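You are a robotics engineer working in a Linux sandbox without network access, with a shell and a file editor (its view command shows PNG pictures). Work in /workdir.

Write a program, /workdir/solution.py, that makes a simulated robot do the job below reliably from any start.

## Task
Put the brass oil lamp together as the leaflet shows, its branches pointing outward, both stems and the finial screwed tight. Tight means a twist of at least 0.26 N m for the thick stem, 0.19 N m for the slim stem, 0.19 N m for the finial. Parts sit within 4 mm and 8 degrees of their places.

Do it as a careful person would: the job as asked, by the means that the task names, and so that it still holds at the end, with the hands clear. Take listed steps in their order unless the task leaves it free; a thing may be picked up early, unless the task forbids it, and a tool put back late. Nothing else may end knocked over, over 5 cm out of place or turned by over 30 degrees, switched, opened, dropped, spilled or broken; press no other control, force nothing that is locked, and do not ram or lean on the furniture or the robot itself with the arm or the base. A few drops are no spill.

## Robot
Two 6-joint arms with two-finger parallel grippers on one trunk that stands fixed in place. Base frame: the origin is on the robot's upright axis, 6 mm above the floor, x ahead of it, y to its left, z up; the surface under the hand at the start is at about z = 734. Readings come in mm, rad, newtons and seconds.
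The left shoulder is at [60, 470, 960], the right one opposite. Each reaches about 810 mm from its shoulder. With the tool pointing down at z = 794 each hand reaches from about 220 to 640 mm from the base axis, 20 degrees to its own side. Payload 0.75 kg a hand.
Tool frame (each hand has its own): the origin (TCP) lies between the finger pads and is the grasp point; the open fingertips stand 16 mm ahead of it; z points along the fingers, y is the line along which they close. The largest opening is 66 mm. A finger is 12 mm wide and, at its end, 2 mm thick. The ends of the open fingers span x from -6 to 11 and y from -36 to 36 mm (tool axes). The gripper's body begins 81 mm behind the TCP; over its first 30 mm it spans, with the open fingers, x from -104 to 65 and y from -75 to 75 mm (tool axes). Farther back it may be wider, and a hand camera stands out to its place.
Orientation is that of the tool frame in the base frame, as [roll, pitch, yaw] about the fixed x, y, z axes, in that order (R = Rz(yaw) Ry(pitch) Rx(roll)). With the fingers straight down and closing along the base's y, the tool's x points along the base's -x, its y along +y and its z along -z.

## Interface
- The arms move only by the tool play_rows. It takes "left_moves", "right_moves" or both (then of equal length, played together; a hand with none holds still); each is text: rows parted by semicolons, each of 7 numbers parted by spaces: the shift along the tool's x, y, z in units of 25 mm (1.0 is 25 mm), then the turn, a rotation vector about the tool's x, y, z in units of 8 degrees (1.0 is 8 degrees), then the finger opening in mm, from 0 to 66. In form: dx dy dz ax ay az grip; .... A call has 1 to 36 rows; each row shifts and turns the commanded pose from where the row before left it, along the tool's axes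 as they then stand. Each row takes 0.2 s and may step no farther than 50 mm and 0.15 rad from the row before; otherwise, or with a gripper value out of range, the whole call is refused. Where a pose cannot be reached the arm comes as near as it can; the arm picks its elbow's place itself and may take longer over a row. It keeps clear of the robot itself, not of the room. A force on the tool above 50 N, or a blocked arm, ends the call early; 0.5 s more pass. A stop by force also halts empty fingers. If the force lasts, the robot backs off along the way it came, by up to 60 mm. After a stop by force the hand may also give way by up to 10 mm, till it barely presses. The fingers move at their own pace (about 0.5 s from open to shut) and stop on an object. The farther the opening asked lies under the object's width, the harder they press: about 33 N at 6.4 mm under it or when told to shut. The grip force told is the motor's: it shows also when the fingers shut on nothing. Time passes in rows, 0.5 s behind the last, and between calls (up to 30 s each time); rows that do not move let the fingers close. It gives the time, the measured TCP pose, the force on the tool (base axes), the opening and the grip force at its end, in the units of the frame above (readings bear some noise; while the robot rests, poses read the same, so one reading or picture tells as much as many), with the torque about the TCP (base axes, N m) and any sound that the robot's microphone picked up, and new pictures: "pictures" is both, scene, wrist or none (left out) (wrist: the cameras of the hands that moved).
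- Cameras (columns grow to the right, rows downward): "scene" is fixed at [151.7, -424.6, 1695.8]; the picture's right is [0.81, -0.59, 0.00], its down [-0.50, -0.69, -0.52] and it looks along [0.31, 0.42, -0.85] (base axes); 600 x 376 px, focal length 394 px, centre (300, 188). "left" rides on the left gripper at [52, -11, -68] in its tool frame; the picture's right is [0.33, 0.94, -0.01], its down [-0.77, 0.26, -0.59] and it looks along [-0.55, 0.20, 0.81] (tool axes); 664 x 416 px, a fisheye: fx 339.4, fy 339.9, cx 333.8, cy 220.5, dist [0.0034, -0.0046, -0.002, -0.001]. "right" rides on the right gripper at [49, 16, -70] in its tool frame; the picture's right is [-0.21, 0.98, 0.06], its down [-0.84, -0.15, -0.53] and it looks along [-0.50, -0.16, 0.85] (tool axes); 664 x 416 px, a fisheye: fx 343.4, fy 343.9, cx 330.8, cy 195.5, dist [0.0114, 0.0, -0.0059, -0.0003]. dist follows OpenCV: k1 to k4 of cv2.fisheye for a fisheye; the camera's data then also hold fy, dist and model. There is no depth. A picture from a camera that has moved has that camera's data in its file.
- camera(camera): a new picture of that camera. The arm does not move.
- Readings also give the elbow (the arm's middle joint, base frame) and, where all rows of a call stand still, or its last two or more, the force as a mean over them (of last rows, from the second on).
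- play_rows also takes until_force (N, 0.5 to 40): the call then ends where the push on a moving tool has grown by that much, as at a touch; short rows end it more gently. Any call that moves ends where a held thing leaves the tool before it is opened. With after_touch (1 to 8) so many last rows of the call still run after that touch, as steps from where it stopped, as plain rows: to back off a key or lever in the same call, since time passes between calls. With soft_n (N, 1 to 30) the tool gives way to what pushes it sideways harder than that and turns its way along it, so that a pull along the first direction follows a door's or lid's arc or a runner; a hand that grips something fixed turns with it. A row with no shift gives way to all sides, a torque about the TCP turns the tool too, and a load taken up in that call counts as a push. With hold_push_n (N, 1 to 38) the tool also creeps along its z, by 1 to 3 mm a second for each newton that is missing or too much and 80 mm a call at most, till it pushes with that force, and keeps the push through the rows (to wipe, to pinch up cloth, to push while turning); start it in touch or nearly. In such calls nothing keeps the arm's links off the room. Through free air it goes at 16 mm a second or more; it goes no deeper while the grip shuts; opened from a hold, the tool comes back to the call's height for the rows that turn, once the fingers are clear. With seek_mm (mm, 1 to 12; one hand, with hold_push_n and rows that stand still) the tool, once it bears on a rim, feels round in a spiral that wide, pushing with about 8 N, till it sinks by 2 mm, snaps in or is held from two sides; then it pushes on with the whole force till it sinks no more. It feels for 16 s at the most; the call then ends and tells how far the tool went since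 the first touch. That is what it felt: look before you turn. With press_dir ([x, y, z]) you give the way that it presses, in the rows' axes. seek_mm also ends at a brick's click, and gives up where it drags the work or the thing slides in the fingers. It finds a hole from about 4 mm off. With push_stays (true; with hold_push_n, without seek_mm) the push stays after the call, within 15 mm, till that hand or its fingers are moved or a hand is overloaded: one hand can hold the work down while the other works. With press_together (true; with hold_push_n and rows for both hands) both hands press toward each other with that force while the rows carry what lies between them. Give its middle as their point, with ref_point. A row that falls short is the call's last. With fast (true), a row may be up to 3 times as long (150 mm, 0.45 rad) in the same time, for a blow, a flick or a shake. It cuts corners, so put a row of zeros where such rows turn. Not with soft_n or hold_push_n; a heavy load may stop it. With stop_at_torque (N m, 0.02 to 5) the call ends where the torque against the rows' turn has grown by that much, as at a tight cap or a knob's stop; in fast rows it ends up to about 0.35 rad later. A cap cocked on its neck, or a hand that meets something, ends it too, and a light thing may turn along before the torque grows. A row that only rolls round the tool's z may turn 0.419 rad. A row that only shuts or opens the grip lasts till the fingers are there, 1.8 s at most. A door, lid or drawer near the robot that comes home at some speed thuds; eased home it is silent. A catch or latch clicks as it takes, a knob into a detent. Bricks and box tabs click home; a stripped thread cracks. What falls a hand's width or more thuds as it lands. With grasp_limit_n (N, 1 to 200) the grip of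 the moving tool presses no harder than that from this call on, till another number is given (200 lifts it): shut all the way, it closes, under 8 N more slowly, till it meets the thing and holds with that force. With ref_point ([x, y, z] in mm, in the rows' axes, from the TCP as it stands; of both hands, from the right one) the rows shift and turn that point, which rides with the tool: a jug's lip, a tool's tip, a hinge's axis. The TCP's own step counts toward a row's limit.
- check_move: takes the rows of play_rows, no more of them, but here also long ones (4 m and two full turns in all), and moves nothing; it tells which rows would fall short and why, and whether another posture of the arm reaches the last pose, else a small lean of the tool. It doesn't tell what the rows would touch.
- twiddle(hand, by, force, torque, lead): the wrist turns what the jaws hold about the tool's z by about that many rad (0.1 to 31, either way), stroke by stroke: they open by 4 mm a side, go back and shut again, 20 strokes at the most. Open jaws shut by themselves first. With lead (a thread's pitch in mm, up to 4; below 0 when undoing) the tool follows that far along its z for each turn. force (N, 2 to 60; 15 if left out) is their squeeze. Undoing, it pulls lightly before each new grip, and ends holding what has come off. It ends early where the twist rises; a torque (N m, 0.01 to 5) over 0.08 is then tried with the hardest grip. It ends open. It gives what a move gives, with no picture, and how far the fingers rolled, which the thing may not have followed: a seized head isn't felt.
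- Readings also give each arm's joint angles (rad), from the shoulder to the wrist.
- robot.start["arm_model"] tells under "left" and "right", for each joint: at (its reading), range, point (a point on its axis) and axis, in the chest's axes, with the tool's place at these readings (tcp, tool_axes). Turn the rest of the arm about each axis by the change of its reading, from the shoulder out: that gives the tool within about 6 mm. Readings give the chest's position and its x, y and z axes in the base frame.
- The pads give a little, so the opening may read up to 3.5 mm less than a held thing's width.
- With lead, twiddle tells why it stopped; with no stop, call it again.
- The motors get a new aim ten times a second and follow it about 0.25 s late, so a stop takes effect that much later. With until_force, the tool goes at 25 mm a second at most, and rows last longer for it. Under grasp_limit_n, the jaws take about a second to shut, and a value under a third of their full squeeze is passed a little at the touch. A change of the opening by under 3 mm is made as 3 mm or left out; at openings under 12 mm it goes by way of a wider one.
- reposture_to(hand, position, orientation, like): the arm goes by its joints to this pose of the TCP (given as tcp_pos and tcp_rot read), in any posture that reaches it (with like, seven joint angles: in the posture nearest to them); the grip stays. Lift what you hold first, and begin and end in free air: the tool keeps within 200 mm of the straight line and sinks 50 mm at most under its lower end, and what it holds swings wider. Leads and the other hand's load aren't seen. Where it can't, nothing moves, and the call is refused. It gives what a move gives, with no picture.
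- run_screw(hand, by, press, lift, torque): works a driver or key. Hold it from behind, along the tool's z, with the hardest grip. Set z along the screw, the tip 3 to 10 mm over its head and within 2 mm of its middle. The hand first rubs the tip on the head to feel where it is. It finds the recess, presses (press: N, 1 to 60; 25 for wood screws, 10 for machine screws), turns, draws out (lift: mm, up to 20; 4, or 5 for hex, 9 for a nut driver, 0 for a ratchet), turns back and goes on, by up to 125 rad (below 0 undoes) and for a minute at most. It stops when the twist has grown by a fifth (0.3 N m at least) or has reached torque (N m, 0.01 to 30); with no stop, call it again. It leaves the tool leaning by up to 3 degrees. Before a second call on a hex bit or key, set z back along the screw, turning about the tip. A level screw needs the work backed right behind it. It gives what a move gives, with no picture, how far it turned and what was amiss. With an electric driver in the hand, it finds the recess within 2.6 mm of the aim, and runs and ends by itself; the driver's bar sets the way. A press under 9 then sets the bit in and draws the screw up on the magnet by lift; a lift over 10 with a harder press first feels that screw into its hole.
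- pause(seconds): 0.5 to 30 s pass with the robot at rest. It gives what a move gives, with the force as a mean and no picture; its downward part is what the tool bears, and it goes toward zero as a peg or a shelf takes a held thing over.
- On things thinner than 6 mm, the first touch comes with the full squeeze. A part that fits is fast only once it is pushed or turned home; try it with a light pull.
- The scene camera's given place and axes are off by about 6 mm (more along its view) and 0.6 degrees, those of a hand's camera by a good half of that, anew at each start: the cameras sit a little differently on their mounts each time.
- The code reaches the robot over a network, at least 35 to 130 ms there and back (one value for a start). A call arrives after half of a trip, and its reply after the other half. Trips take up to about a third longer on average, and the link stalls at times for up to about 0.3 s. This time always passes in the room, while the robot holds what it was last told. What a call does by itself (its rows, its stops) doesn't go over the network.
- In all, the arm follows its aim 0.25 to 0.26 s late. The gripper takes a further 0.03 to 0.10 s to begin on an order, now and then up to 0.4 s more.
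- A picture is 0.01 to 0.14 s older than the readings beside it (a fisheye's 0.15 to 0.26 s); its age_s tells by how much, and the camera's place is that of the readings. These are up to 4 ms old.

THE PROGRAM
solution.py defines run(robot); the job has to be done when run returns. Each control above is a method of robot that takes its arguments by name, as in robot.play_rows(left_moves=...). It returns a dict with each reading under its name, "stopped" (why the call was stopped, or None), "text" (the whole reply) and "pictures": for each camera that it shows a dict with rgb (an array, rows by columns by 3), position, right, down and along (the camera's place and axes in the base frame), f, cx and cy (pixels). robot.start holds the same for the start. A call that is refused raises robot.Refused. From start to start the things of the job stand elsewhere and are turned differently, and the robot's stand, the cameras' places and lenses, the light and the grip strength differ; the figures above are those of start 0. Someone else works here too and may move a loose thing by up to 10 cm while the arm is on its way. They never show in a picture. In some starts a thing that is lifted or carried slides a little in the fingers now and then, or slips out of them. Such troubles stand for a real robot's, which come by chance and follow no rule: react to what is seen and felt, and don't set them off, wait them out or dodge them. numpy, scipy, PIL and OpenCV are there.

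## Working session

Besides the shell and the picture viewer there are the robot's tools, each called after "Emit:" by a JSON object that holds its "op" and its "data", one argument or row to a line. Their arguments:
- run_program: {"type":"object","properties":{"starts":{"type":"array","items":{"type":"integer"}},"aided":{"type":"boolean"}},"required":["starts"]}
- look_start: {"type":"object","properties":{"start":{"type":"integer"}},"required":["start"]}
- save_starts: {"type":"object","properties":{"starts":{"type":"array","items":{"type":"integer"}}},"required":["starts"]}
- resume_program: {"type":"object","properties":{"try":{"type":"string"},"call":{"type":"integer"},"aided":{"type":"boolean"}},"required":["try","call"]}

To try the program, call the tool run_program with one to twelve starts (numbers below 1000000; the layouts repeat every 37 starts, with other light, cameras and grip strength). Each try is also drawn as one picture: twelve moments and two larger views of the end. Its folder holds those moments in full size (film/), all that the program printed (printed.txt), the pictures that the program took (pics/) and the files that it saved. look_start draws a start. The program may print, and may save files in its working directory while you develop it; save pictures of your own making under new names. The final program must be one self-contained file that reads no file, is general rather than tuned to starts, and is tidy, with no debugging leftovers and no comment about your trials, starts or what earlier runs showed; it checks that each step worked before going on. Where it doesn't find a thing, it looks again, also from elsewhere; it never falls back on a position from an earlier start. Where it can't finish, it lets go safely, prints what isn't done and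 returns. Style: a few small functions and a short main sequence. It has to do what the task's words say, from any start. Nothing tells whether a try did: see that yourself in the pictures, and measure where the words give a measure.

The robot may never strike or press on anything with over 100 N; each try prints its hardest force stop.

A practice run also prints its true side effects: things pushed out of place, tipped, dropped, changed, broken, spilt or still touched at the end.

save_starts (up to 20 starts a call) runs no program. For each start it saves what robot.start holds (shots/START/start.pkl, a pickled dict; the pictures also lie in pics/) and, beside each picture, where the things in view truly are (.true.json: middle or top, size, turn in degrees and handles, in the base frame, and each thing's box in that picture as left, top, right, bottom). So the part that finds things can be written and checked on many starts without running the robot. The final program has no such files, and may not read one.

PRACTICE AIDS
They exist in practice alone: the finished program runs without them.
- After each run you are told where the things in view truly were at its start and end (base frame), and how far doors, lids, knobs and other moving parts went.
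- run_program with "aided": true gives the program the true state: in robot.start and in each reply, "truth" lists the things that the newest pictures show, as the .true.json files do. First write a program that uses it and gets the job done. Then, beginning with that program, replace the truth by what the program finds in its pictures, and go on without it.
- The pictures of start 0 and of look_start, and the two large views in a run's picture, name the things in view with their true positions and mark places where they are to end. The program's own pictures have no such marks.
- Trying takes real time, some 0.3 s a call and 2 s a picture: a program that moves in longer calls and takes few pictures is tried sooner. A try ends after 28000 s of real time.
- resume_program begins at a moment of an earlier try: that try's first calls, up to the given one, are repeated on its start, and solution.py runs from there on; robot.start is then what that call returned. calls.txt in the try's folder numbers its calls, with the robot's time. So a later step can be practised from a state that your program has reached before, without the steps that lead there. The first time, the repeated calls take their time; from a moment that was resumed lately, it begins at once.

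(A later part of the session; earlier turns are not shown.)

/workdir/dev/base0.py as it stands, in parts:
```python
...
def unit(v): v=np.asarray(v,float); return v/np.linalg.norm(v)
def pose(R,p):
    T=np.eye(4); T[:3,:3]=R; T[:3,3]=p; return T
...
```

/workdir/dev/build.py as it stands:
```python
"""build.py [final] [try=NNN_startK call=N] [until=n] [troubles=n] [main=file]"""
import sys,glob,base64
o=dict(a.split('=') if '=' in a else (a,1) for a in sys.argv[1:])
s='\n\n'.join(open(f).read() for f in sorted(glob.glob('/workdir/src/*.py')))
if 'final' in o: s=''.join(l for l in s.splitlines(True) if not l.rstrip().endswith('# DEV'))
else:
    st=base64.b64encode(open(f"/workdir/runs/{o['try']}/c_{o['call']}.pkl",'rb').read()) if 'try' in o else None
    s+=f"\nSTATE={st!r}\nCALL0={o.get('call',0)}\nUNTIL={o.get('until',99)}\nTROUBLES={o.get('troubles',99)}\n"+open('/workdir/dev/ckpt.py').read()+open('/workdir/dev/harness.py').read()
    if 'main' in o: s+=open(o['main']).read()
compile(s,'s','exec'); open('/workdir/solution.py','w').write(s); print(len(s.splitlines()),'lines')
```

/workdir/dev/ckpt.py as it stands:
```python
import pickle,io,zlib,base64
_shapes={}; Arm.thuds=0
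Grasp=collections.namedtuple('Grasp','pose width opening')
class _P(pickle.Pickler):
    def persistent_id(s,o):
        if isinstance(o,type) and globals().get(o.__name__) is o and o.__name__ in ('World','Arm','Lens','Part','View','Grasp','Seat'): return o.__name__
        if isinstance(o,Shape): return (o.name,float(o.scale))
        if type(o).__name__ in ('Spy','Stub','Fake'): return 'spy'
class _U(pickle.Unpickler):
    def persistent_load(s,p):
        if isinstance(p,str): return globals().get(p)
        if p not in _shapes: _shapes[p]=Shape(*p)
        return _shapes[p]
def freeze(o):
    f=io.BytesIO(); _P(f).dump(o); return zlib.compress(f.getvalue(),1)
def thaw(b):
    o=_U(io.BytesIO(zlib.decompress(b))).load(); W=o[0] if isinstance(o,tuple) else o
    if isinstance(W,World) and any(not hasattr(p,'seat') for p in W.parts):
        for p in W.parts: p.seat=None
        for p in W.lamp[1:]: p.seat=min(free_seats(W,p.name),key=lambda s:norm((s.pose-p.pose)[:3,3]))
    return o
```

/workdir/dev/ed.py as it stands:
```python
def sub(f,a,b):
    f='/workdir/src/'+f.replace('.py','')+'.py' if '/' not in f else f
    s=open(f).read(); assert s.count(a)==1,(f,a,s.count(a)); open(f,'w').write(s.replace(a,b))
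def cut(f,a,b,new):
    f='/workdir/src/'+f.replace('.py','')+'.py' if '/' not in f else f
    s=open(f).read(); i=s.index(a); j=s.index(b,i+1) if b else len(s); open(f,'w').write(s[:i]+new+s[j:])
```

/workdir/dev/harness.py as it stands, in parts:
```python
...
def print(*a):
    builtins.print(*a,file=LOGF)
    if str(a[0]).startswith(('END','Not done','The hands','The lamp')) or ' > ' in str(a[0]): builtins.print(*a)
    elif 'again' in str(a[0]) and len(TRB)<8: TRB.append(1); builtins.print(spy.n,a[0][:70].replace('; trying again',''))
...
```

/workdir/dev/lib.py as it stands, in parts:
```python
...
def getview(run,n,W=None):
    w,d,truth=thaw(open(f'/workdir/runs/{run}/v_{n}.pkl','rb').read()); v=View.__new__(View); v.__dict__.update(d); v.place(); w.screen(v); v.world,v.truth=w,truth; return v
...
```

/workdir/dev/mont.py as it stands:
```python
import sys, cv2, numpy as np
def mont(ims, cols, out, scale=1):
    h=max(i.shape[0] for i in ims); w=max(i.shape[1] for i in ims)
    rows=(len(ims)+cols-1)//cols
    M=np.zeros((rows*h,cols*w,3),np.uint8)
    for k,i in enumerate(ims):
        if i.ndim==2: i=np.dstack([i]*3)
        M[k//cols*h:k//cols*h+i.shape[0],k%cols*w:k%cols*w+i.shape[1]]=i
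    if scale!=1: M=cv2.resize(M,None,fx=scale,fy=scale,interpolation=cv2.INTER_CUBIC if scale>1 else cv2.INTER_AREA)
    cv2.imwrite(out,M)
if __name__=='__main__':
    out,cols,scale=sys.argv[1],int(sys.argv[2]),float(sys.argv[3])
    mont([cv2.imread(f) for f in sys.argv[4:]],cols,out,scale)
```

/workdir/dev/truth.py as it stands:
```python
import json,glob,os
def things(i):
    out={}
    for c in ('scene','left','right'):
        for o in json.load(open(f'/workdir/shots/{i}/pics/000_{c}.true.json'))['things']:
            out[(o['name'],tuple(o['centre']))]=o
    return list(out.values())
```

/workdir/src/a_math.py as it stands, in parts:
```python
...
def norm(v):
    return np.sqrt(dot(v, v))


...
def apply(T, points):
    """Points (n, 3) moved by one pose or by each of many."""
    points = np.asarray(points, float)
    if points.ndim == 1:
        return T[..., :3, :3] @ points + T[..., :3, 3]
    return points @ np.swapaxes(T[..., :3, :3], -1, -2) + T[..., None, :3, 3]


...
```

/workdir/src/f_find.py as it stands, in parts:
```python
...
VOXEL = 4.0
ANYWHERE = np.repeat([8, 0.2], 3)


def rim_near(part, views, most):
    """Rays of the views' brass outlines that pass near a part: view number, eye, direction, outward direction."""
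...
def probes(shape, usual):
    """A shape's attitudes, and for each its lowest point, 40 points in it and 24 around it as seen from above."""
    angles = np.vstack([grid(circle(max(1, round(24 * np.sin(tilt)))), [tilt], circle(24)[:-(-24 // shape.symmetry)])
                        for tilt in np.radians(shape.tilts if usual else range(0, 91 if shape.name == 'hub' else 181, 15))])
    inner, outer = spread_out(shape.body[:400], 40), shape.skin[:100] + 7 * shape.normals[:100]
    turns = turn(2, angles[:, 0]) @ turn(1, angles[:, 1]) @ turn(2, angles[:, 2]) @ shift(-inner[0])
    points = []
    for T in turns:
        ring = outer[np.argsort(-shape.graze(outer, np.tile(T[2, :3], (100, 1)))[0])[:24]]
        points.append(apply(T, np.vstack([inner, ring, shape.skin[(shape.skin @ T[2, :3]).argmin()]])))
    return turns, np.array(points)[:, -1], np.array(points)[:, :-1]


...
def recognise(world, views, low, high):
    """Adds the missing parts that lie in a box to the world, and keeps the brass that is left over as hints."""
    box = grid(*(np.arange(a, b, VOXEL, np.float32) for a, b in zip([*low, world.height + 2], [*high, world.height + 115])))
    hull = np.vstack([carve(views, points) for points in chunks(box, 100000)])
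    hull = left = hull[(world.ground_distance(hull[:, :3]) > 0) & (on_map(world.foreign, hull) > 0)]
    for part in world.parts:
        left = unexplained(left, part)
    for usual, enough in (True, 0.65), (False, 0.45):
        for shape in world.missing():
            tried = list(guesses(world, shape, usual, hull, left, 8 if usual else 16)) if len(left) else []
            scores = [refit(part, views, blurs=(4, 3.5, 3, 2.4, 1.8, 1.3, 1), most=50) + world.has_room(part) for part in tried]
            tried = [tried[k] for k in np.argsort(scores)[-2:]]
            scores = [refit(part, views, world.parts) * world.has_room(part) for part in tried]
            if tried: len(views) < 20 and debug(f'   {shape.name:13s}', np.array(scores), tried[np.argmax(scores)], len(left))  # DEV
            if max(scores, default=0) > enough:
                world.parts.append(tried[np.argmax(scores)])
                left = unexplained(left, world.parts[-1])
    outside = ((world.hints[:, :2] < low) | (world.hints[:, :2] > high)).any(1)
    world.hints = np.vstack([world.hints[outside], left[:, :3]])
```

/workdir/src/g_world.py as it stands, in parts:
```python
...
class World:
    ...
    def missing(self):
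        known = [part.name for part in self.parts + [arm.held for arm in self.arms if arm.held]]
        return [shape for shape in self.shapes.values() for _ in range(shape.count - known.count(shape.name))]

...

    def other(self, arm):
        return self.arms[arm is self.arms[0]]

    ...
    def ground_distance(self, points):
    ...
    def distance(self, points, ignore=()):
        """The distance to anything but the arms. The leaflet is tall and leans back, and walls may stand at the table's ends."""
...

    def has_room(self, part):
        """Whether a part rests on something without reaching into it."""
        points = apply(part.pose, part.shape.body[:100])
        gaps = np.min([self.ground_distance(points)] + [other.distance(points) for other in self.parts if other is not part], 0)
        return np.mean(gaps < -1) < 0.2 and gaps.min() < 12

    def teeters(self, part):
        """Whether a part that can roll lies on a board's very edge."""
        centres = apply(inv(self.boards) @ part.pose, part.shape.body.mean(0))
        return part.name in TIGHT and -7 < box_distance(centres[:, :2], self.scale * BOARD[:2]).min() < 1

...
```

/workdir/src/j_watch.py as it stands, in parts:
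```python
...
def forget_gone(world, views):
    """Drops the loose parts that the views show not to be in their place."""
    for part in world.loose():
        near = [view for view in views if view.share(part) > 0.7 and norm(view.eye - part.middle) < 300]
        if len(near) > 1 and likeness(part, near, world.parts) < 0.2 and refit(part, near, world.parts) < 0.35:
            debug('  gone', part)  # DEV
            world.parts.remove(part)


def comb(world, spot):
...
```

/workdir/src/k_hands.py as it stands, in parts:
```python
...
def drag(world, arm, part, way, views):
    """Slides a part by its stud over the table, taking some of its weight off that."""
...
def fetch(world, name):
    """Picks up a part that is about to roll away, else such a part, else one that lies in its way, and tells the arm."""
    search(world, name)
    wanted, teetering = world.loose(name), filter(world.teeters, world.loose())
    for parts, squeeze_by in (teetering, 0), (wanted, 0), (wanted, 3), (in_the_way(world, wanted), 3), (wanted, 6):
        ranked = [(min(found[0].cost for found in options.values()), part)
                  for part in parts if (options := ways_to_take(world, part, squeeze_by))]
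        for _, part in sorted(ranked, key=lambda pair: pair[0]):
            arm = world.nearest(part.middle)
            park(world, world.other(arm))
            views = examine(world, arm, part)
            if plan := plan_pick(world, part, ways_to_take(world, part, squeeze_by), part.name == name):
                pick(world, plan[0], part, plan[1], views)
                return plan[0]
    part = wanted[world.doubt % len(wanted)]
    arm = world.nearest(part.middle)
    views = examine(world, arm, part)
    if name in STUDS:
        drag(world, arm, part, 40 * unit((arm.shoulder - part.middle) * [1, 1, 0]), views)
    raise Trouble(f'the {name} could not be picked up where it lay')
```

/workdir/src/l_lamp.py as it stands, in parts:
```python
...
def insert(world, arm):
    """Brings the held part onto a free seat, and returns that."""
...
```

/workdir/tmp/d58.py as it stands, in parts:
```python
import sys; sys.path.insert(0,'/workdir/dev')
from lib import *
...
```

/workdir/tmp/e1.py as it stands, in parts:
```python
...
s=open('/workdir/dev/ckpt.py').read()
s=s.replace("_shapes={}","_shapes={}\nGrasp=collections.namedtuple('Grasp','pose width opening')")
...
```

View /workdir/tmp/a.png

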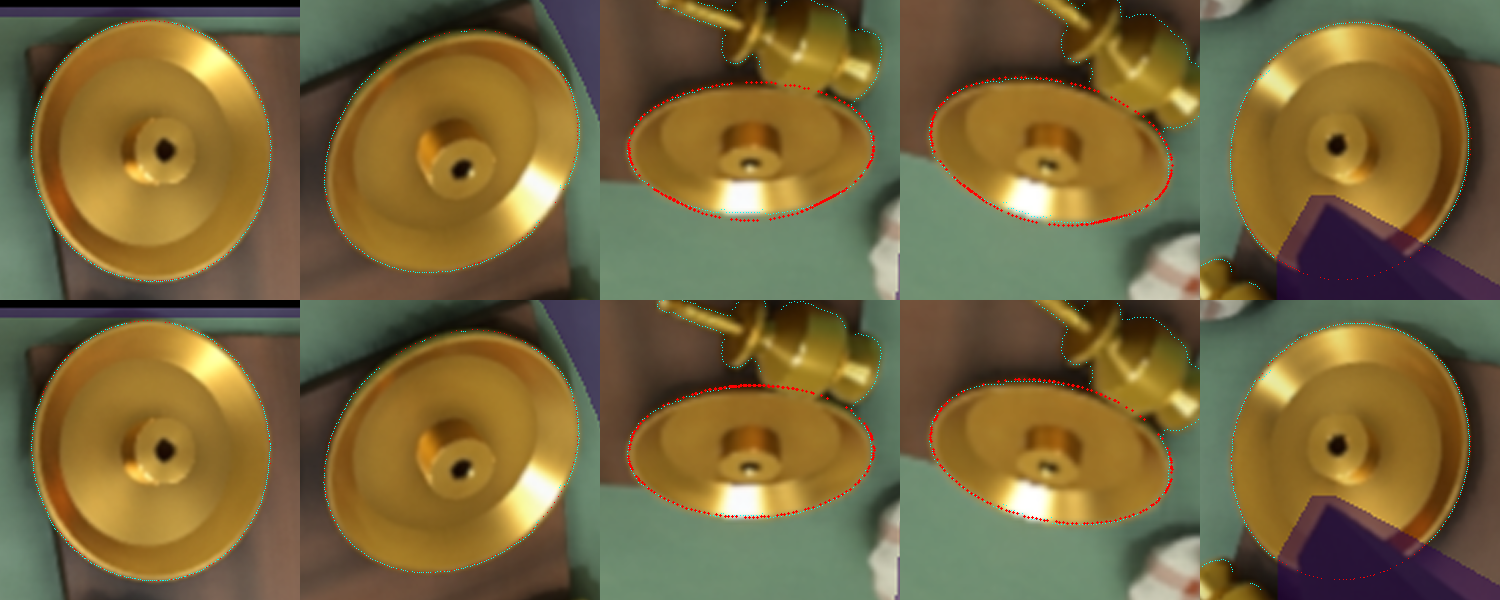

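```bash
cd /workdir && mkdir -p backup && cp -r src backup/src_ctx12_start && grep -n "has_room" src/*.py dev/*.py && cat > tmp/e.py <<'E'
import sys; sys.path.insert(0,'/workdir/dev'); from ed import *
cut('g_world','    def has_room(self, part):','    def teeters','''    def footing(self, part):
        """1 for a part that rests on something, down to 0 for one that floats or reaches into it."""
        points = apply(part.pose, np.vstack([part.shape.body[:100], part.shape.skin[:400]]))
        gaps = np.min([self.ground_distance(points)] + [other.distance(points) for other in self.parts if other is not part], 0)
        return (np.mean(gaps[:100] < -1) < 0.2) * np.clip(1.3 - gaps.min() / 10, 0, 1)

''')
sub('f_find','+ world.has_room(part)','+ world.footing(part)')
sub('f_find','* world.has_room(part)','* world.footing(part)')
E
cat dev/ed.py; python3 tmp/e.py; sed -n 104,122p src/g_world.py; ls -d runs/*/v_s28.pkl | tr '\n' ' '; cat src/h_motion.py
```

```text
src/f_find.py:148:            scores = [refit(part, views, blurs=(4, 3.5, 3, 2.4, 1.8, 1.3, 1), most=50) + world.has_room(part) for part in tried]
src/f_find.py:150:            scores = [refit(part, views, world.parts) * world.has_room(part) for part in tried]
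src/g_world.py:110:    def has_room(self, part):
def sub(f,a,b):
    f='/workdir/src/'+f.replace('.py','')+'.py' if '/' not in f else f
    s=open(f).read(); assert s.count(a)==1,(f,a,s.count(a)); open(f,'w').write(s.replace(a,b))
def cut(f,a,b,new):
    f='/workdir/src/'+f.replace('.py','')+'.py' if '/' not in f else f
    s=open(f).read(); i=s.index(a); j=s.index(b,i+1) if b else len(s); open(f,'w').write(s[:i]+new+s[j:])
        gaps = np.minimum.reduce([self.ground_distance(points), foreign, robot, HALF_TABLE - aside])
        for part in set(self.parts) - set(ignore):
            near = norm(points - part.middle) < part.shape.radius + 70
            gaps[near] = np.minimum(gaps[near], part.distance(points[near]))
        return gaps

    def footing(self, part):
        """1 for a part that rests on something, down to 0 for one that floats or reaches into it."""
        points = apply(part.pose, np.vstack([part.shape.body[:100], part.shape.skin[:400]]))
        gaps = np.min([self.ground_distance(points)] + [other.distance(points) for other in self.parts if other is not part], 0)
        return (np.mean(gaps[:100] < -1) < 0.2) * np.clip(1.3 - gaps.min() / 10, 0, 1)

    def teeters(self, part):
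        """Whether a part that can roll lies on a board's very edge."""
        centres = apply(inv(self.boards) @ part.pose, part.shape.body.mean(0))
        return part.name in TIGHT and -7 < box_distance(centres[:, :2], self.scale * BOARD[:2]).min() < 1

    def screen(self, view):
        """Classifies a view, taking it that a part may lie behind the blocks or the other hand."""
runs/022_start0/v_s28.pkl runs/029_start1/v_s28.pkl runs/029_start4/v_s28.pkl runs/029_start5/v_s28.pkl runs/030_start2/v_s28.pkl runs/030_start3/v_s28.pkl runs/030_start6/v_s28.pkl runs/030_start9/v_s28.pkl runs/031_start10/v_s28.pkl runs/031_start11/v_s28.pkl runs/031_start7/v_s28.pkl runs/031_start8/v_s28.pkl runs/047_start100/v_s28.pkl runs/047_start101/v_s28.pkl runs/047_start102/v_s28.pkl runs/047_start103/v_s28.pkl runs/047_start58/v_s28.pkl runs/047_start92/v_s28.pkl runs/047_start94/v_s28.pkl runs/047_start96/v_s28.pkl runs/047_start97/v_s28.pkl runs/047_start98/v_s28.pkl runs/047_start99/v_s28.pkl # ---------------------------------------------------------------- moving clear of things

UPPER_ARM = np.array([(0, 0, 0, 78)] + [(0, 0, z, 46) for z in range(100, 300, 60)])
FOREARM = np.array([(0, 0, 0, 52)] + [(0, 0, z, 30) for z in range(60, 261, 40)])
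JOINT_LEVERS = np.array([500, 450, 300, 150, 150, 60])


def arm_balls(arm, q, width, true=True):
    """The arm's balls, its fingers' last: (..., ball, 4)."""
    frames = arm.frames(q, true)
    palm = np.vstack([[*apply(arm.mount, -10 * Z), 17], PALM])
    return np.concatenate([move_balls(frames[1], UPPER_ARM), move_balls(frames[2], FOREARM),
                           move_balls(frames[5], palm), move_balls(frames[5], finger_balls(width))], -2)


def laden_balls(arm, q):
    balls = arm_balls(arm, q, arm.width)
    if arm.held:
        return np.concatenate([balls, move_balls(arm.forward(q) @ arm.held.pose, arm.held.shape.balls)], -2)
    return balls


def gaps_around(world, balls, others):
    """Each of an arm's balls' distance to the world and to other balls; below 0 where the hand meets its own arm."""
    limbs, palm = np.split(balls, len(UPPER_ARM) + len(FOREARM) + np.array([0, len(PALM) - 1]), -2)[:2]
    limbs, palm = limbs[..., None, :], palm[..., None, :, :]
    folded = (norm((limbs - palm)[..., :3]) < (1.15 * limbs + palm)[..., 3] - 1).any((-1, -2))
    gaps = np.minimum(world.distance(balls[..., :3]), ball_distance(balls[..., :3], others)) - balls[..., 3]
    return np.where(folded[..., None], -20, gaps)


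def told_gap(arm, q, other):
    """The gap between either arm's limbs and the other arm as the robot reckons it, going by its readings."""
    own, others, count = arm_balls(arm, q, OPEN, False), arm_balls(other, other.q, OPEN, False), len(UPPER_ARM) + len(FOREARM)
    pairs = (own[..., :count, :], others), (own[..., count:, :], others[:count])
    return np.minimum(*((ball_distance(balls[..., :3], facing) - balls[..., 3]).min(-1) for balls, facing in pairs))


def clearance(world, arm, q, aloof=0):
    """The room around the arm and its load; to be near the table counts as tight."""
    other, balls = world.other(arm), laden_balls(arm, q)
    gaps = gaps_around(world, balls, laden_balls(other, other.q) + [0, 0, 0, aloof])
    gaps = np.minimum(gaps, (balls[..., 2] - balls[..., 3] - world.height) / 3).min(-1)
    return np.minimum(gaps, told_gap(arm, q, other) - 20)


def way_is_free(world, arm, corners, room):
    path = np.vstack([np.linspace(a, b, int(np.abs(b - a) @ JOINT_LEVERS / 25) + 2) for a, b in zip(corners, corners[1:])])
    gaps, gone = clearance(world, arm, path), np.r_[0, np.cumsum(np.abs(np.diff(path, axis=0)) @ JOINT_LEVERS)]
    needed = np.minimum(gaps[0] + room * gone / 300, gaps[-1] + room * (gone[-1] - gone) / 300) - 2
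    return (gaps > np.minimum(needed, room)).all()


def length(*corners):
    return norm(np.diff(corners, axis=0) * JOINT_LEVERS).sum()


def ways_out(world, arm, q, toward, room):
    """Some roomy poses to which the arm gets straight from q."""
    chance = world.chance
    strays = chance.normal([0, -0.4, 0, 0, 0, 0], [0.3, 0.3, 0.4, 0.5, 0.4, 0.5], (200, 6)) * chance.uniform(0.3, 1, (200, 1))
    poses = np.clip(q + chance.random((200, 1)) * chance.random((200, 6)) * (toward - q) + strays, JOINT_LOW, JOINT_HIGH)
    poses = poses[clearance(world, arm, poses) > room]
    return itertools.islice((via for via in poses if way_is_free(world, arm, [q, via], room)), 10)


def detours(world, arm, ends, room):
    yield []
    yield from (np.maximum(ends - [0, lift, 0, 0, 0, 0], JOINT_LOW) for lift in (0.1, 0.2, 0.3, 0.45))
    pairs = itertools.product(ways_out(world, arm, *ends, room), ways_out(world, arm, *ends[::-1], room))
    yield from sorted(pairs, key=lambda pair: length(ends[0], *pair, ends[1]))


def route(world, arm, goal):
    """Joint poses through which the arm gets to a goal without touching anything, or None."""
    for room in sorted({25 + 8 * world.doubt, 25, 12}, reverse=True):
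        for detour in detours(world, arm, np.array([arm.goal, goal]), room):
            if way_is_free(world, arm, [arm.goal, *detour, goal], room):
                return [*detour, goal]


def travel(world, arm, goal):
    corners = None if np.isnan(goal).any() else route(world, arm, goal)
    if corners is None:
        raise Trouble('there is no free way')
    arm.go(*corners)


def park(world, arm):
    if np.abs(arm.q - PARK).max() > 0.15:
        if corners := route(world, arm, PARK):
            return arm.go(*corners)
        travel(world, world.other(arm), PARK)
        travel(world, arm, PARK)


def stand_off(world, arm, T, way, least=20):
    """The nearest pose on a line from T at which the hand has room."""
    poses = shift(np.arange(0, 160, 10)[:, None] * way) @ T
    q = arm.inverse(poses)
    count = max(1, np.cumprod(in_range(q, 0.015)).sum())
    gaps = clearance(world, arm, np.nan_to_num(q[:count]))
    gaps = gaps[:np.cumprod(gaps > np.minimum(np.maximum.accumulate(gaps) - 6, 4)).sum()]
    return poses[(np.minimum(gaps, 15) + np.minimum(np.arange(len(gaps)) * 10, least)).argmax()]


def retreat(world, arm, way):
    arm.slide(stand_off(world, arm, arm.forward(arm.goal), way), 10)


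def snap(world, arm):
    view = arm.picture()
    world.screen(view)
    keep_view(world, view)  # DEV
    return view


def hindrance(world, arm, eyes, points, focus):
    """For each eye, the share of the points that it sees through other things, or against anything but the table."""
    rays, other = unit(points - eyes[:, None]), world.other(arm)
    along = np.linspace(points, eyes[:, None], 16)[1:]
    hidden = np.minimum(ball_distance(along, arm_balls(other, other.q, other.width)), world.ground_distance(along)).min(0) < 0
    for part in set(world.parts) - set(focus):
        hidden |= part.passing(eyes[:, None], rays) < 0
    behind = points + rays * (points[:, 2:] - world.height) / np.maximum(-rays[..., 2:], 0.05)
    return np.maximum(hidden, 0.7 * ~world.is_table(behind)).mean(1)


def look(world, arm, points, focus=(), taken=(), slopes=(45, 60, 80), distances=(160, 210, 280)):
    """A view of some points from a side that the views taken so far lack."""
    middle = points.mean(0)
    bearing, slope, distance = grid(circle(18), np.radians(slopes), distances).T
    sights = turn(2, bearing) @ turn(1, slope + np.pi / 2)
    eyes = middle - distance[:, None] * sights[:, :3, 2]
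    costs = distance / 100 + 4 * hindrance(world, arm, eyes, points, focus) + world.doubt * world.chance.random(len(eyes)) / 2
    costs = costs + sum(4 * (sights[:, :3, 2] @ unit(middle - view.eye)) ** 4 for view in taken)
    rolls = turn(2, circle(16)) @ turn(0, -0.28)
    cameras = (shift(eyes) @ sights)[:, None] @ rolls
    framed = at(arm.lens.opening(arm.mount, OPEN), arm.lens.project(apply(inv(cameras), points))).mean(-1)
    q = arm.inverse(cameras @ inv(arm.mount))
    costs = (costs[:, None] - 5 * framed + np.abs(q - arm.q) @ JOINT_LEVERS / 700)[in_range(q)]
    q = q[in_range(q)][np.argsort(costs)[:600]]
    for goal in q[clearance(world, arm, q, 20) > 18][:40:4]:
        corners = route(world, arm, goal)
        if corners:
            arm.go(*corners)
            return snap(world, arm)
    raise Trouble('there is no place to look from')


def look_around(world, arm, points, count, focus=(), taken=(), **options):
    views = list(taken)
    for _ in range(count):
        views.append(look(world, arm, points, focus, views, **options))
    return views
```

```bash
cd /workdir && cat > tmp/e.py <<'E'
import sys; sys.path.insert(0,'/workdir/dev'); from ed import *
sub('f_find',"range(0, 91 if shape.name == 'hub' else 181, 15)","range(0, 91 if shape.name in FLAT else 181, 15)")
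sub('f_find',"ANYWHERE = np.repeat([8, 0.2], 3)\n","ANYWHERE = np.repeat([8, 0.2], 3)\n# Parts whose outline is much the same either way up.\nFLAT = 'hub', 'drip dish', 'spouted dish'\n")
sub('k_hands',"""        drag(world, arm, part, 40 * unit((arm.shoulder - part.middle) * [1, 1, 0]), views)
""","""        drag(world, arm, part, 40 * unit((arm.shoulder - part.middle) * [1, 1, 0]), views)
    else:
        world.forget(part)
""")
sub('j_watch',"""        world.parts.remove(part)
        world.lost.append(part.middle)
""","""        world.forget(part)
""")
sub('g_world',"""    def other(self, arm):""","""    def forget(self, part):
        self.parts.remove(part)
        self.lost.append(part.middle)

    def other(self, arm):""")
E
python3 tmp/e.py; cat > dev/det2.py <<'E'
"""det2.py run.. : detection on saved surveys vs truth"""
import sys; sys.path.insert(0,'/workdir/dev')
from lib import *
cv2.setNumThreads(1)
for run in sys.argv[1:]:
    V=[getview(run,f's{k}') for k in range(1,29)]
    W=V[0].world; W.parts=[]; W.hints=np.zeros((0,3))
    T={}
    for v in V:
        for o in v.truth or []:
            if 'tilt' in o: T[o['name'],tuple(np.round(np.array(o['centre'])/6))]=o
    recognise(W,V,[200,-720],[800,720])
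    bad=[]
    for p in W.parts:
        c=[o for o in T.values() if p.name.split()[0] in o['name']]
        if not c: continue
        o=min(c,key=lambda o:norm(o['centre']-p.middle)); tilt=np.degrees(np.arccos(p.pose[2,2].clip(-1,1)))
        if norm(o['centre']-p.middle)>20 or abs(tilt-o['tilt'])>14: bad.append((p,o['centre'],o['tilt']))
    print(run,len(T),'missing',[s.name for s in W.missing()],'bad',bad,'footing',[(p.name,round(W.footing(p),2)) for p in W.parts if W.footing(p)<.97],flush=True)
    del V,W; probes.cache_clear()
E
export OMP_NUM_THREADS=1 OPENBLAS_NUM_THREADS=1
(python3 dev/det2.py 047_start58 047_start92 047_start94 047_start96 047_start97 047_start98 029_start1 029_start4 029_start5 030_start2 030_start3 > tmp/o1 2>&1 & python3 dev/det2.py 047_start99 047_start100 047_start101 047_start102 047_start103 030_start6 030_start9 031_start7 031_start8 031_start10 031_start11 > tmp/o2 2>&1; wait); cat tmp/o1 tmp/o2
```

```text
047_start58 15 missing [] bad [] footing []
047_start92 15 missing [] bad [(<branch [ 322.5 -433.9  776.8] tilt 171.5>, [316.0, -435.0, 770.0], 8)] footing []
047_start94 15 missing ['branch'] bad [] footing []
047_start96 15 missing [] bad [] footing []
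047_start97 15 missing [] bad [] footing []
047_start98 15 missing [] bad [] footing []
029_start1 16 missing [] bad [] footing []
029_start4 15 missing [] bad [] footing []
029_start5 16 missing [] bad [] footing []
030_start2 15 missing [] bad [] footing []
030_start3 15 missing [] bad [] footing []
047_start99 15 missing [] bad [] footing []
047_start100 15 missing [] bad [] footing []
047_start101 15 missing [] bad [] footing []
047_start102 15 missing [] bad [] footing []
047_start103 15 missing ['branch'] bad [] footing []
030_start6 15 missing ['branch'] bad [] footing []
030_start9 15 missing ['branch'] bad [] footing []
031_start7 15 missing [] bad [] footing []
031_start8 15 missing [] bad [] footing []
031_start10 15 missing [] bad [] footing []
031_start11 15 missing [] bad [] footing []
```

```bash
cd /workdir; python3 dev/build.py final && grep -n -i "debug\|keep_view\|keep_fit\|checkpoint\|on_trouble\|DEV\|open(\|pickle" solution.py; python3 -m pyflakes solution.py 2>&1 | head; cat src/a_math.py src/b_arm.py
```

```text
2127 lines
python3.13: No module named pyflakes
import collections
import copy
import functools
import itertools

import cv2
import numpy as np
from scipy import ndimage
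from scipy.linalg import block_diag
from scipy.spatial.distance import cdist
from scipy.spatial.transform import Rotation

# ---------------------------------------------------------------- geometry (mm, rad)

X, Y, Z = np.eye(3)
inv = np.linalg.inv


class Trouble(Exception):
    """A step did not go as planned."""


def chunks(rows, size):
    return np.array_split(rows, len(rows) // size + 1)


def dot(a, b):
    return np.einsum('...i,...i', a, b)


def norm(v):
    return np.sqrt(dot(v, v))


def unit(v):
    v = np.asarray(v, float)
    return v / (norm(v)[..., None] + 1e-12)


def pose(rotation=np.eye(3), at=(0, 0, 0)):
    rotation, at = np.asarray(rotation), np.asarray(at)
    T = np.zeros(np.broadcast_shapes(rotation.shape[:-2], at.shape[:-1]) + (4, 4))
    T[..., :3, :3], T[..., :3, 3], T[..., 3, 3] = rotation, at, 1
    return T


def shift(by):
    return pose(at=by)


def turn(axis, angle):
    """Poses turned about the coordinate axis 0, 1 or 2."""
    T = pose(at=np.zeros(np.shape(angle) + (3,)))
    i, j = (axis + 1) % 3, (axis + 2) % 3
    T[..., i, i] = T[..., j, j] = np.cos(angle)
    T[..., j, i], T[..., i, j] = np.sin(angle), -np.sin(angle)
    return T


def from_twist(v):
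    v = np.array(v, float)
    return pose(Rotation.from_rotvec(v[..., 3:]).as_matrix(), v[..., :3])


def to_twist(T):
    return np.concatenate([T[..., :3, 3], Rotation.from_matrix(T[..., :3, :3]).as_rotvec()], -1)


def frame(at, z, y):
    """Poses with the given z axis and a y axis as near to y as can be."""
    z = unit(z)
    x = unit(np.cross(y, z))
    return pose(np.stack(np.broadcast_arrays(x, np.cross(z, x), z), -1), at)


def apply(T, points):
    """Points (n, 3) moved by one pose or by each of many."""
    points = np.asarray(points, float)
    if points.ndim == 1:
        return T[..., :3, :3] @ points + T[..., :3, 3]
    return points @ np.swapaxes(T[..., :3, :3], -1, -2) + T[..., None, :3, 3]


def between(A, B, step, angle=0.09):
    """Poses on the straight way from A (left out) to B."""
    v = to_twist(inv(A) @ B)
    n = int(np.ceil(max(norm(v[:3]) / step, norm(v[3:]) / angle, 1e-6)))
    return A @ from_twist(np.arange(1, n + 1)[:, None] / n * v)


def grid(*axes):
    return np.stack(np.meshgrid(*axes, indexing='ij'), -1).reshape(-1, len(axes))


def circle(n):
    return np.arange(n) * 2 * np.pi / n


def cheapest(found):
    return min(found, key=lambda pair: pair[0])[1]


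def spread_out(points, count):
    """Some of the points, far from each other, the first of them near their middle."""
    chosen = [points[norm(points - points.mean(0)).argmin()]]
    while len(chosen) < count:
        chosen.append(points[norm(points[:, None] - chosen).min(1).argmax()])
    return np.array(chosen)
# ---------------------------------------------------------------- the arms

JOINT_AXES = (2, 1, 1, 2, 1, 2)
LINKS = ((0, 0, 0), (0, 0, 0), (59.55, 0, 300), (0, 0, 200), (0, 0, 100), (0, 0, 199.7))
JOINT_LOW = np.array([-1.75, -1.0, 0.36, -2.3, 0.2, -2.95])
JOINT_HIGH = np.array([1.75, 1.19, 2.7, 2.3, 2.14, 2.95])
PARK = np.array([0, 0, 1.7, 0, 1.4, 0])
OPEN, PAYLOAD = 66, 7.3
PLAY = np.array([3.5, 10, 6, 2, 2, 5]) * 1e-3
SOFTNESS = 1e-3 / np.array([100, 265, 227, 70, 70, 10])
SAG = np.array([0, 2.7, 2.1, 8, 8, 30]) * 1e-6
LINK_WEIGHTS = ((1, (20, 0, 200), 7.8), (2, (0, 0, 120), 3.9), (3, (0, 0, 50), 3.9),
                (4, (0, 0, 50), 2.0), (5, (-10, 0, -100), 5.9))


class Kinematics:
    """One arm's links, with the errors of its joint readings, base and camera mount."""

    def __init__(self, name):
        self.name = name
        side = -1 if name == 'left' else 1
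        self.signs = np.array([side, 1, 1, side, 1, side])
        self.shoulder = np.array([60, -470 * side, 960.0])
        self.set_errors(np.zeros(18))

    def set_errors(self, errors):
        self.errors = errors
        self.base = shift(self.shoulder) @ from_twist(errors[12:])

    def frames(self, q, true=True):
        T = self.base if true else shift(self.shoulder)
        q = (q + self.errors[:6] * true) * self.signs
        out = []
        for k in range(6):
            step = turn(JOINT_AXES[k], q[..., k])
            step[..., :3, 3] = LINKS[k]
            T = T @ step
            out.append(T)
        return out

    def forward(self, q, true=True):
        return self.frames(q, true)[-1]

    def inverse(self, T, true=True):
        """Joint readings for tool poses; NaN beyond the reach."""
        T = inv(self.base if true else shift(self.shoulder)) @ T
        wrist = T[..., :3, 3] - LINKS[5][2] * T[..., :3, 2]
        upper, lower, crook = np.hypot(59.55, 300), 300, np.arctan2(59.55, 300)
        with np.errstate(invalid='ignore'):
            bend = np.arccos((norm(wrist) ** 2 - upper ** 2 - lower ** 2) / (2 * upper * lower))
        yaw = np.arctan2(wrist[..., 1], wrist[..., 0])
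        lift = np.arccos(wrist[..., 2] / norm(wrist)) - crook
        lift = lift - np.arctan2(lower * np.sin(bend), upper + lower * np.cos(bend))
        M = turn(1, -lift - bend - crook) @ turn(2, -yaw) @ T
        twist, pitch = np.arctan2(M[..., 1, 2], M[..., 0, 2]), np.arccos(np.clip(M[..., 2, 2], -1, 1))
        M = turn(1, -pitch) @ turn(2, -twist) @ M
        q = np.stack([yaw, lift, bend + crook, twist, pitch, np.arctan2(M[..., 1, 0], M[..., 0, 0])], -1)
        return q * self.signs - self.errors[:6] * true

    def jacobian(self, q, link=5, point=(0, 0, 0)):
        """Shift and turn of a point on a link for each joint's turn: (..., joint, 6)."""
        frames = self.frames(q)
        at = apply(frames[link], point)
        rows = []
        for k, T in enumerate(frames):
            axis = T[..., :3, JOINT_AXES[k]] * self.signs[k] * (k <= link)
            rows.append(np.concatenate([np.cross(axis, at - T[..., :3, 3]), axis], -1))
        return np.stack(rows, -2)


def in_range(q, slack=0):
    return ((q > JOINT_LOW - slack) & (q < JOINT_HIGH + slack)).all(-1)


class Arm(Kinematics):
    """Drives one soft arm, aiming ahead of its sag, its load and its joints' friction."""

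    def __init__(self, name, robot):
        super().__init__(name)
        self.robot, self.thuds = robot, 0
        self.read(robot.start)
        picture = robot.start['pictures'][name]
        self.lens, self.told_mount = Lens(picture), inv(self.told) @ camera_pose(picture)
        self.grip, self.held, self.grasp = OPEN, None, None
        self.lean = np.zeros(6)
        self.relax()

    def read(self, reply):
        get = lambda key: reply[f'{self.name}_{key}']
        self.told = pose(Rotation.from_euler('xyz', get('tcp_rot')).as_matrix(), get('tcp_pos'))
        coarse, fine = np.delete(get('joint angles'), 2), self.inverse(self.told, False)
        self.q = fine if np.abs(fine - coarse).max() < 0.01 else coarse
        self.width, self.torque = get('gripper_width'), np.array(get('wrist_torque'))
        self.thuds += 'thud' in reply['text']
        return reply

    @property
    def tool(self):
        return self.forward(self.q)

    @property
    def mount(self):
        return self.told_mount @ from_twist(self.errors[6:12])

    @property
    def has_lost_hold(self):
        return self.held and self.width < self.grasp.width - 3

    def carried(self):
        """The held part, placed in the room."""
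        return Part(self.held.shape, self.tool @ self.held.pose)

    def lead(self, q, push=0.0):
        """How far the joints' aim has to lie from q for the arm to stay there and push down."""
        weight = sum(w * self.jacobian(q, link, at)[..., 2] for link, at, w in LINK_WEIGHTS)
        load = self.held.shape.weight if self.held else 0
        return SAG * weight + SOFTNESS * self.jacobian(q)[..., 2] * (load - push)

    def relax(self):
        """In free air the readings show where the aim is."""
        self.goal = self.q
        self.aim = self.q + self.lead(self.q) + PLAY * self.lean

    def play(self, aims, **options):
        poses = self.forward(np.vstack([self.aim, aims]), False)
        poses = np.concatenate([poses[:1], *(between(A, B, 48, 0.145) for A, B in zip(poses, poses[1:]))])
        steps = to_twist(inv(poses[:-1]) @ poses[1:]) / np.repeat([25, np.radians(8)], 3)
        rows = [' '.join(f'{v:.5f}' for v in (*step, self.grip)) for step in steps]
        self.aim = aims[-1]
        for first in range(0, len(rows), 36):
            moves = {self.name + '_moves': ';'.join(rows[first:first + 36])}
            try:
                reply = self.read(self.robot.play_rows(**moves, **options))
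            except self.robot.Refused as refusal:
                self.relax()
                raise Trouble(f'a move was refused ({refusal})')
            if reply['stopped'] or 'out of reach' in reply['text']:
                self.goal = self.aim = self.q
                raise Trouble(reply['stopped'] or 'out of reach')

    def follow(self, path, push=0.0, free=True, rest=1, **options):
        path = np.array(path)
        if np.isnan(path).any():
            raise Trouble('out of reach')
        aims = path + self.lead(path, np.reshape(push, (-1, 1)))
        for aim, q in zip(aims, path):
            self.lean = np.clip(self.lean + (q - self.goal) / 0.0015, -1, 1)
            self.goal = q
            aim += PLAY * self.lean
        self.play(np.vstack([aims] + [aims[-1]] * rest), **options)
        if free and norm((self.tool - self.forward(self.goal))[:3, 3]) > 30:
            self.give_way()
            self.relax()
            raise Trouble('the arm is held up')
        if free:
            self.relax()

    def give_way(self):
        """Stays where the arm is, without pressing on anything."""
        self.goal, self.lean = self.q, np.zeros(6)
        self.follow([self.goal], free=False)

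    def go(self, *waypoints):
        path, last = [], self.goal
        for q in waypoints:
            probe = self.forward(np.linspace(last, q, 13))
            steps = to_twist(inv(probe[:-1]) @ probe[1:])
            count = 12 * max(norm(steps[:, :3]).max() / 35, norm(steps[:, 3:]).max() / 0.115)
            path.extend(np.linspace(last, q, int(count) + 2)[1:])
            last = q
        self.follow(path)

    def slide(self, T, step=15, **options):
        self.follow(self.inverse(between(self.forward(self.goal), T, step)), **options)

    def jaws(self, width, **options):
        self.grip = width
        self.play(np.array([self.aim] * 2), **options)

    def picture(self):
        self.read(self.robot.pause(seconds=0.5))
        return View(self, self.robot.camera(camera=self.name)['pictures'][self.name])

    def creep(self, T, point=(0, 0, 0), step=2.5):
        """Goes on to T in short steps; the wrist keeps a point of the tool on its line."""
        start, target = apply(self.tool, point), apply(T, point)
        way = -Z if abs(unit(target - start)[2]) > 0.93 else T[:3, 2]
        count = max(1, int(round((target - start) @ way / step)))
        trace = []  # DEV
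        for left in range(count, 0, -1):
            miss = target - apply(self.tool, point)
            trace.append(-miss)  # DEV
            goal = self.inverse(shift(way * (miss @ way) / left) @ self.forward(self.goal))
            across = np.eye(3) - np.outer(way, way)
            levers = across @ self.jacobian(self.q, point=point)[3:5, :3].T
            gain = max(0.45, 0.9 - 0.2 * (count - left))
            goal[3:5] += gain * np.linalg.solve(levers.T @ levers + 1000 * np.eye(2), levers.T @ miss)
            self.lean[np.abs(goal - self.goal) < 2e-4] = 0
            self.follow([goal], free=False, rest=0)
        debug('   creep', ' '.join('%.1f,%.1f,%.1f' % tuple(e) for e in trace[-1:] + [apply(self.tool, point) - target]))  # DEV

    def sink(self, depth, push):
        """Lowers the tool by a depth or till it is held up, and then lets what is under it bear its load and a push."""
        for _ in range(count := int(max(depth, 0) / 4) + 1):
            self.slide(shift(-depth / count * Z) @ self.forward(self.goal), free=False, rest=0)
            if (self.tool - self.forward(self.goal))[2, 3] > 4:
                break
        self.follow([self.goal], self.held.shape.weight + push, free=False)

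    def stir(self, radius):
        """Rubs the held part round on what bears it, so that it finds a seat that it has just missed."""
        offsets = radius * np.sin(np.linspace(0, np.pi, 35))[:, None] * apply(turn(2, 0.7 * np.arange(35)), X)
        self.follow(self.inverse(shift(offsets) @ self.forward(self.goal)), self.held.shape.weight + 2, free=False)

    def wiggle(self, depth, push):
        """Pushes the held part down while rocking it, so that it doesn't stay wedged."""
        angles, sizes = 0.8 * np.arange(18), 0.04 * np.sin(np.linspace(0, np.pi, 18))
        rocked = turn(0, sizes * np.cos(angles)) @ turn(1, sizes * np.sin(angles)) @ turn(2, sizes * np.sin(0.6 * angles))
        path = self.inverse(shift(-np.linspace(0, depth * Z, 18)) @ self.carried().pose @ rocked @ inv(self.held.pose))
        self.follow(path, self.held.shape.weight + push, free=False)

    def is_fast(self):
        """Turns the held part in a little, and tells whether it then withstands a light pull."""
        self.give_way()
        self.slide(self.carried().pose @ turn(2, -0.2) @ inv(self.held.pose), push=3, free=False)
        self.give_way()
        height, self.lean = self.tool[2, 3], np.clip(self.jacobian(self.q)[:, 2] / 50, -1, 1)
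        self.follow([self.goal], -5, free=False)
        fast = self.tool[2, 3] < height + 1.2
        debug('  pulled', round(self.tool[2, 3] - height, 1))  # DEV
        self.give_way()
        return fast

    @property
    def roll(self):
        return self.goal[5] * self.signs[5]

    def twist(self, angle, push=0.0, free=False, rest=0):
        """Rolls the tool about its z, and tells the torque against that."""
        turned = self.goal + [0, 0, 0, 0, 0, angle * self.signs[5]]
        self.follow(np.linspace(self.goal, turned, int(abs(angle) / 0.11) + 2)[1:], push, free, rest)
        return -self.torque @ self.told[:3, 2]
```

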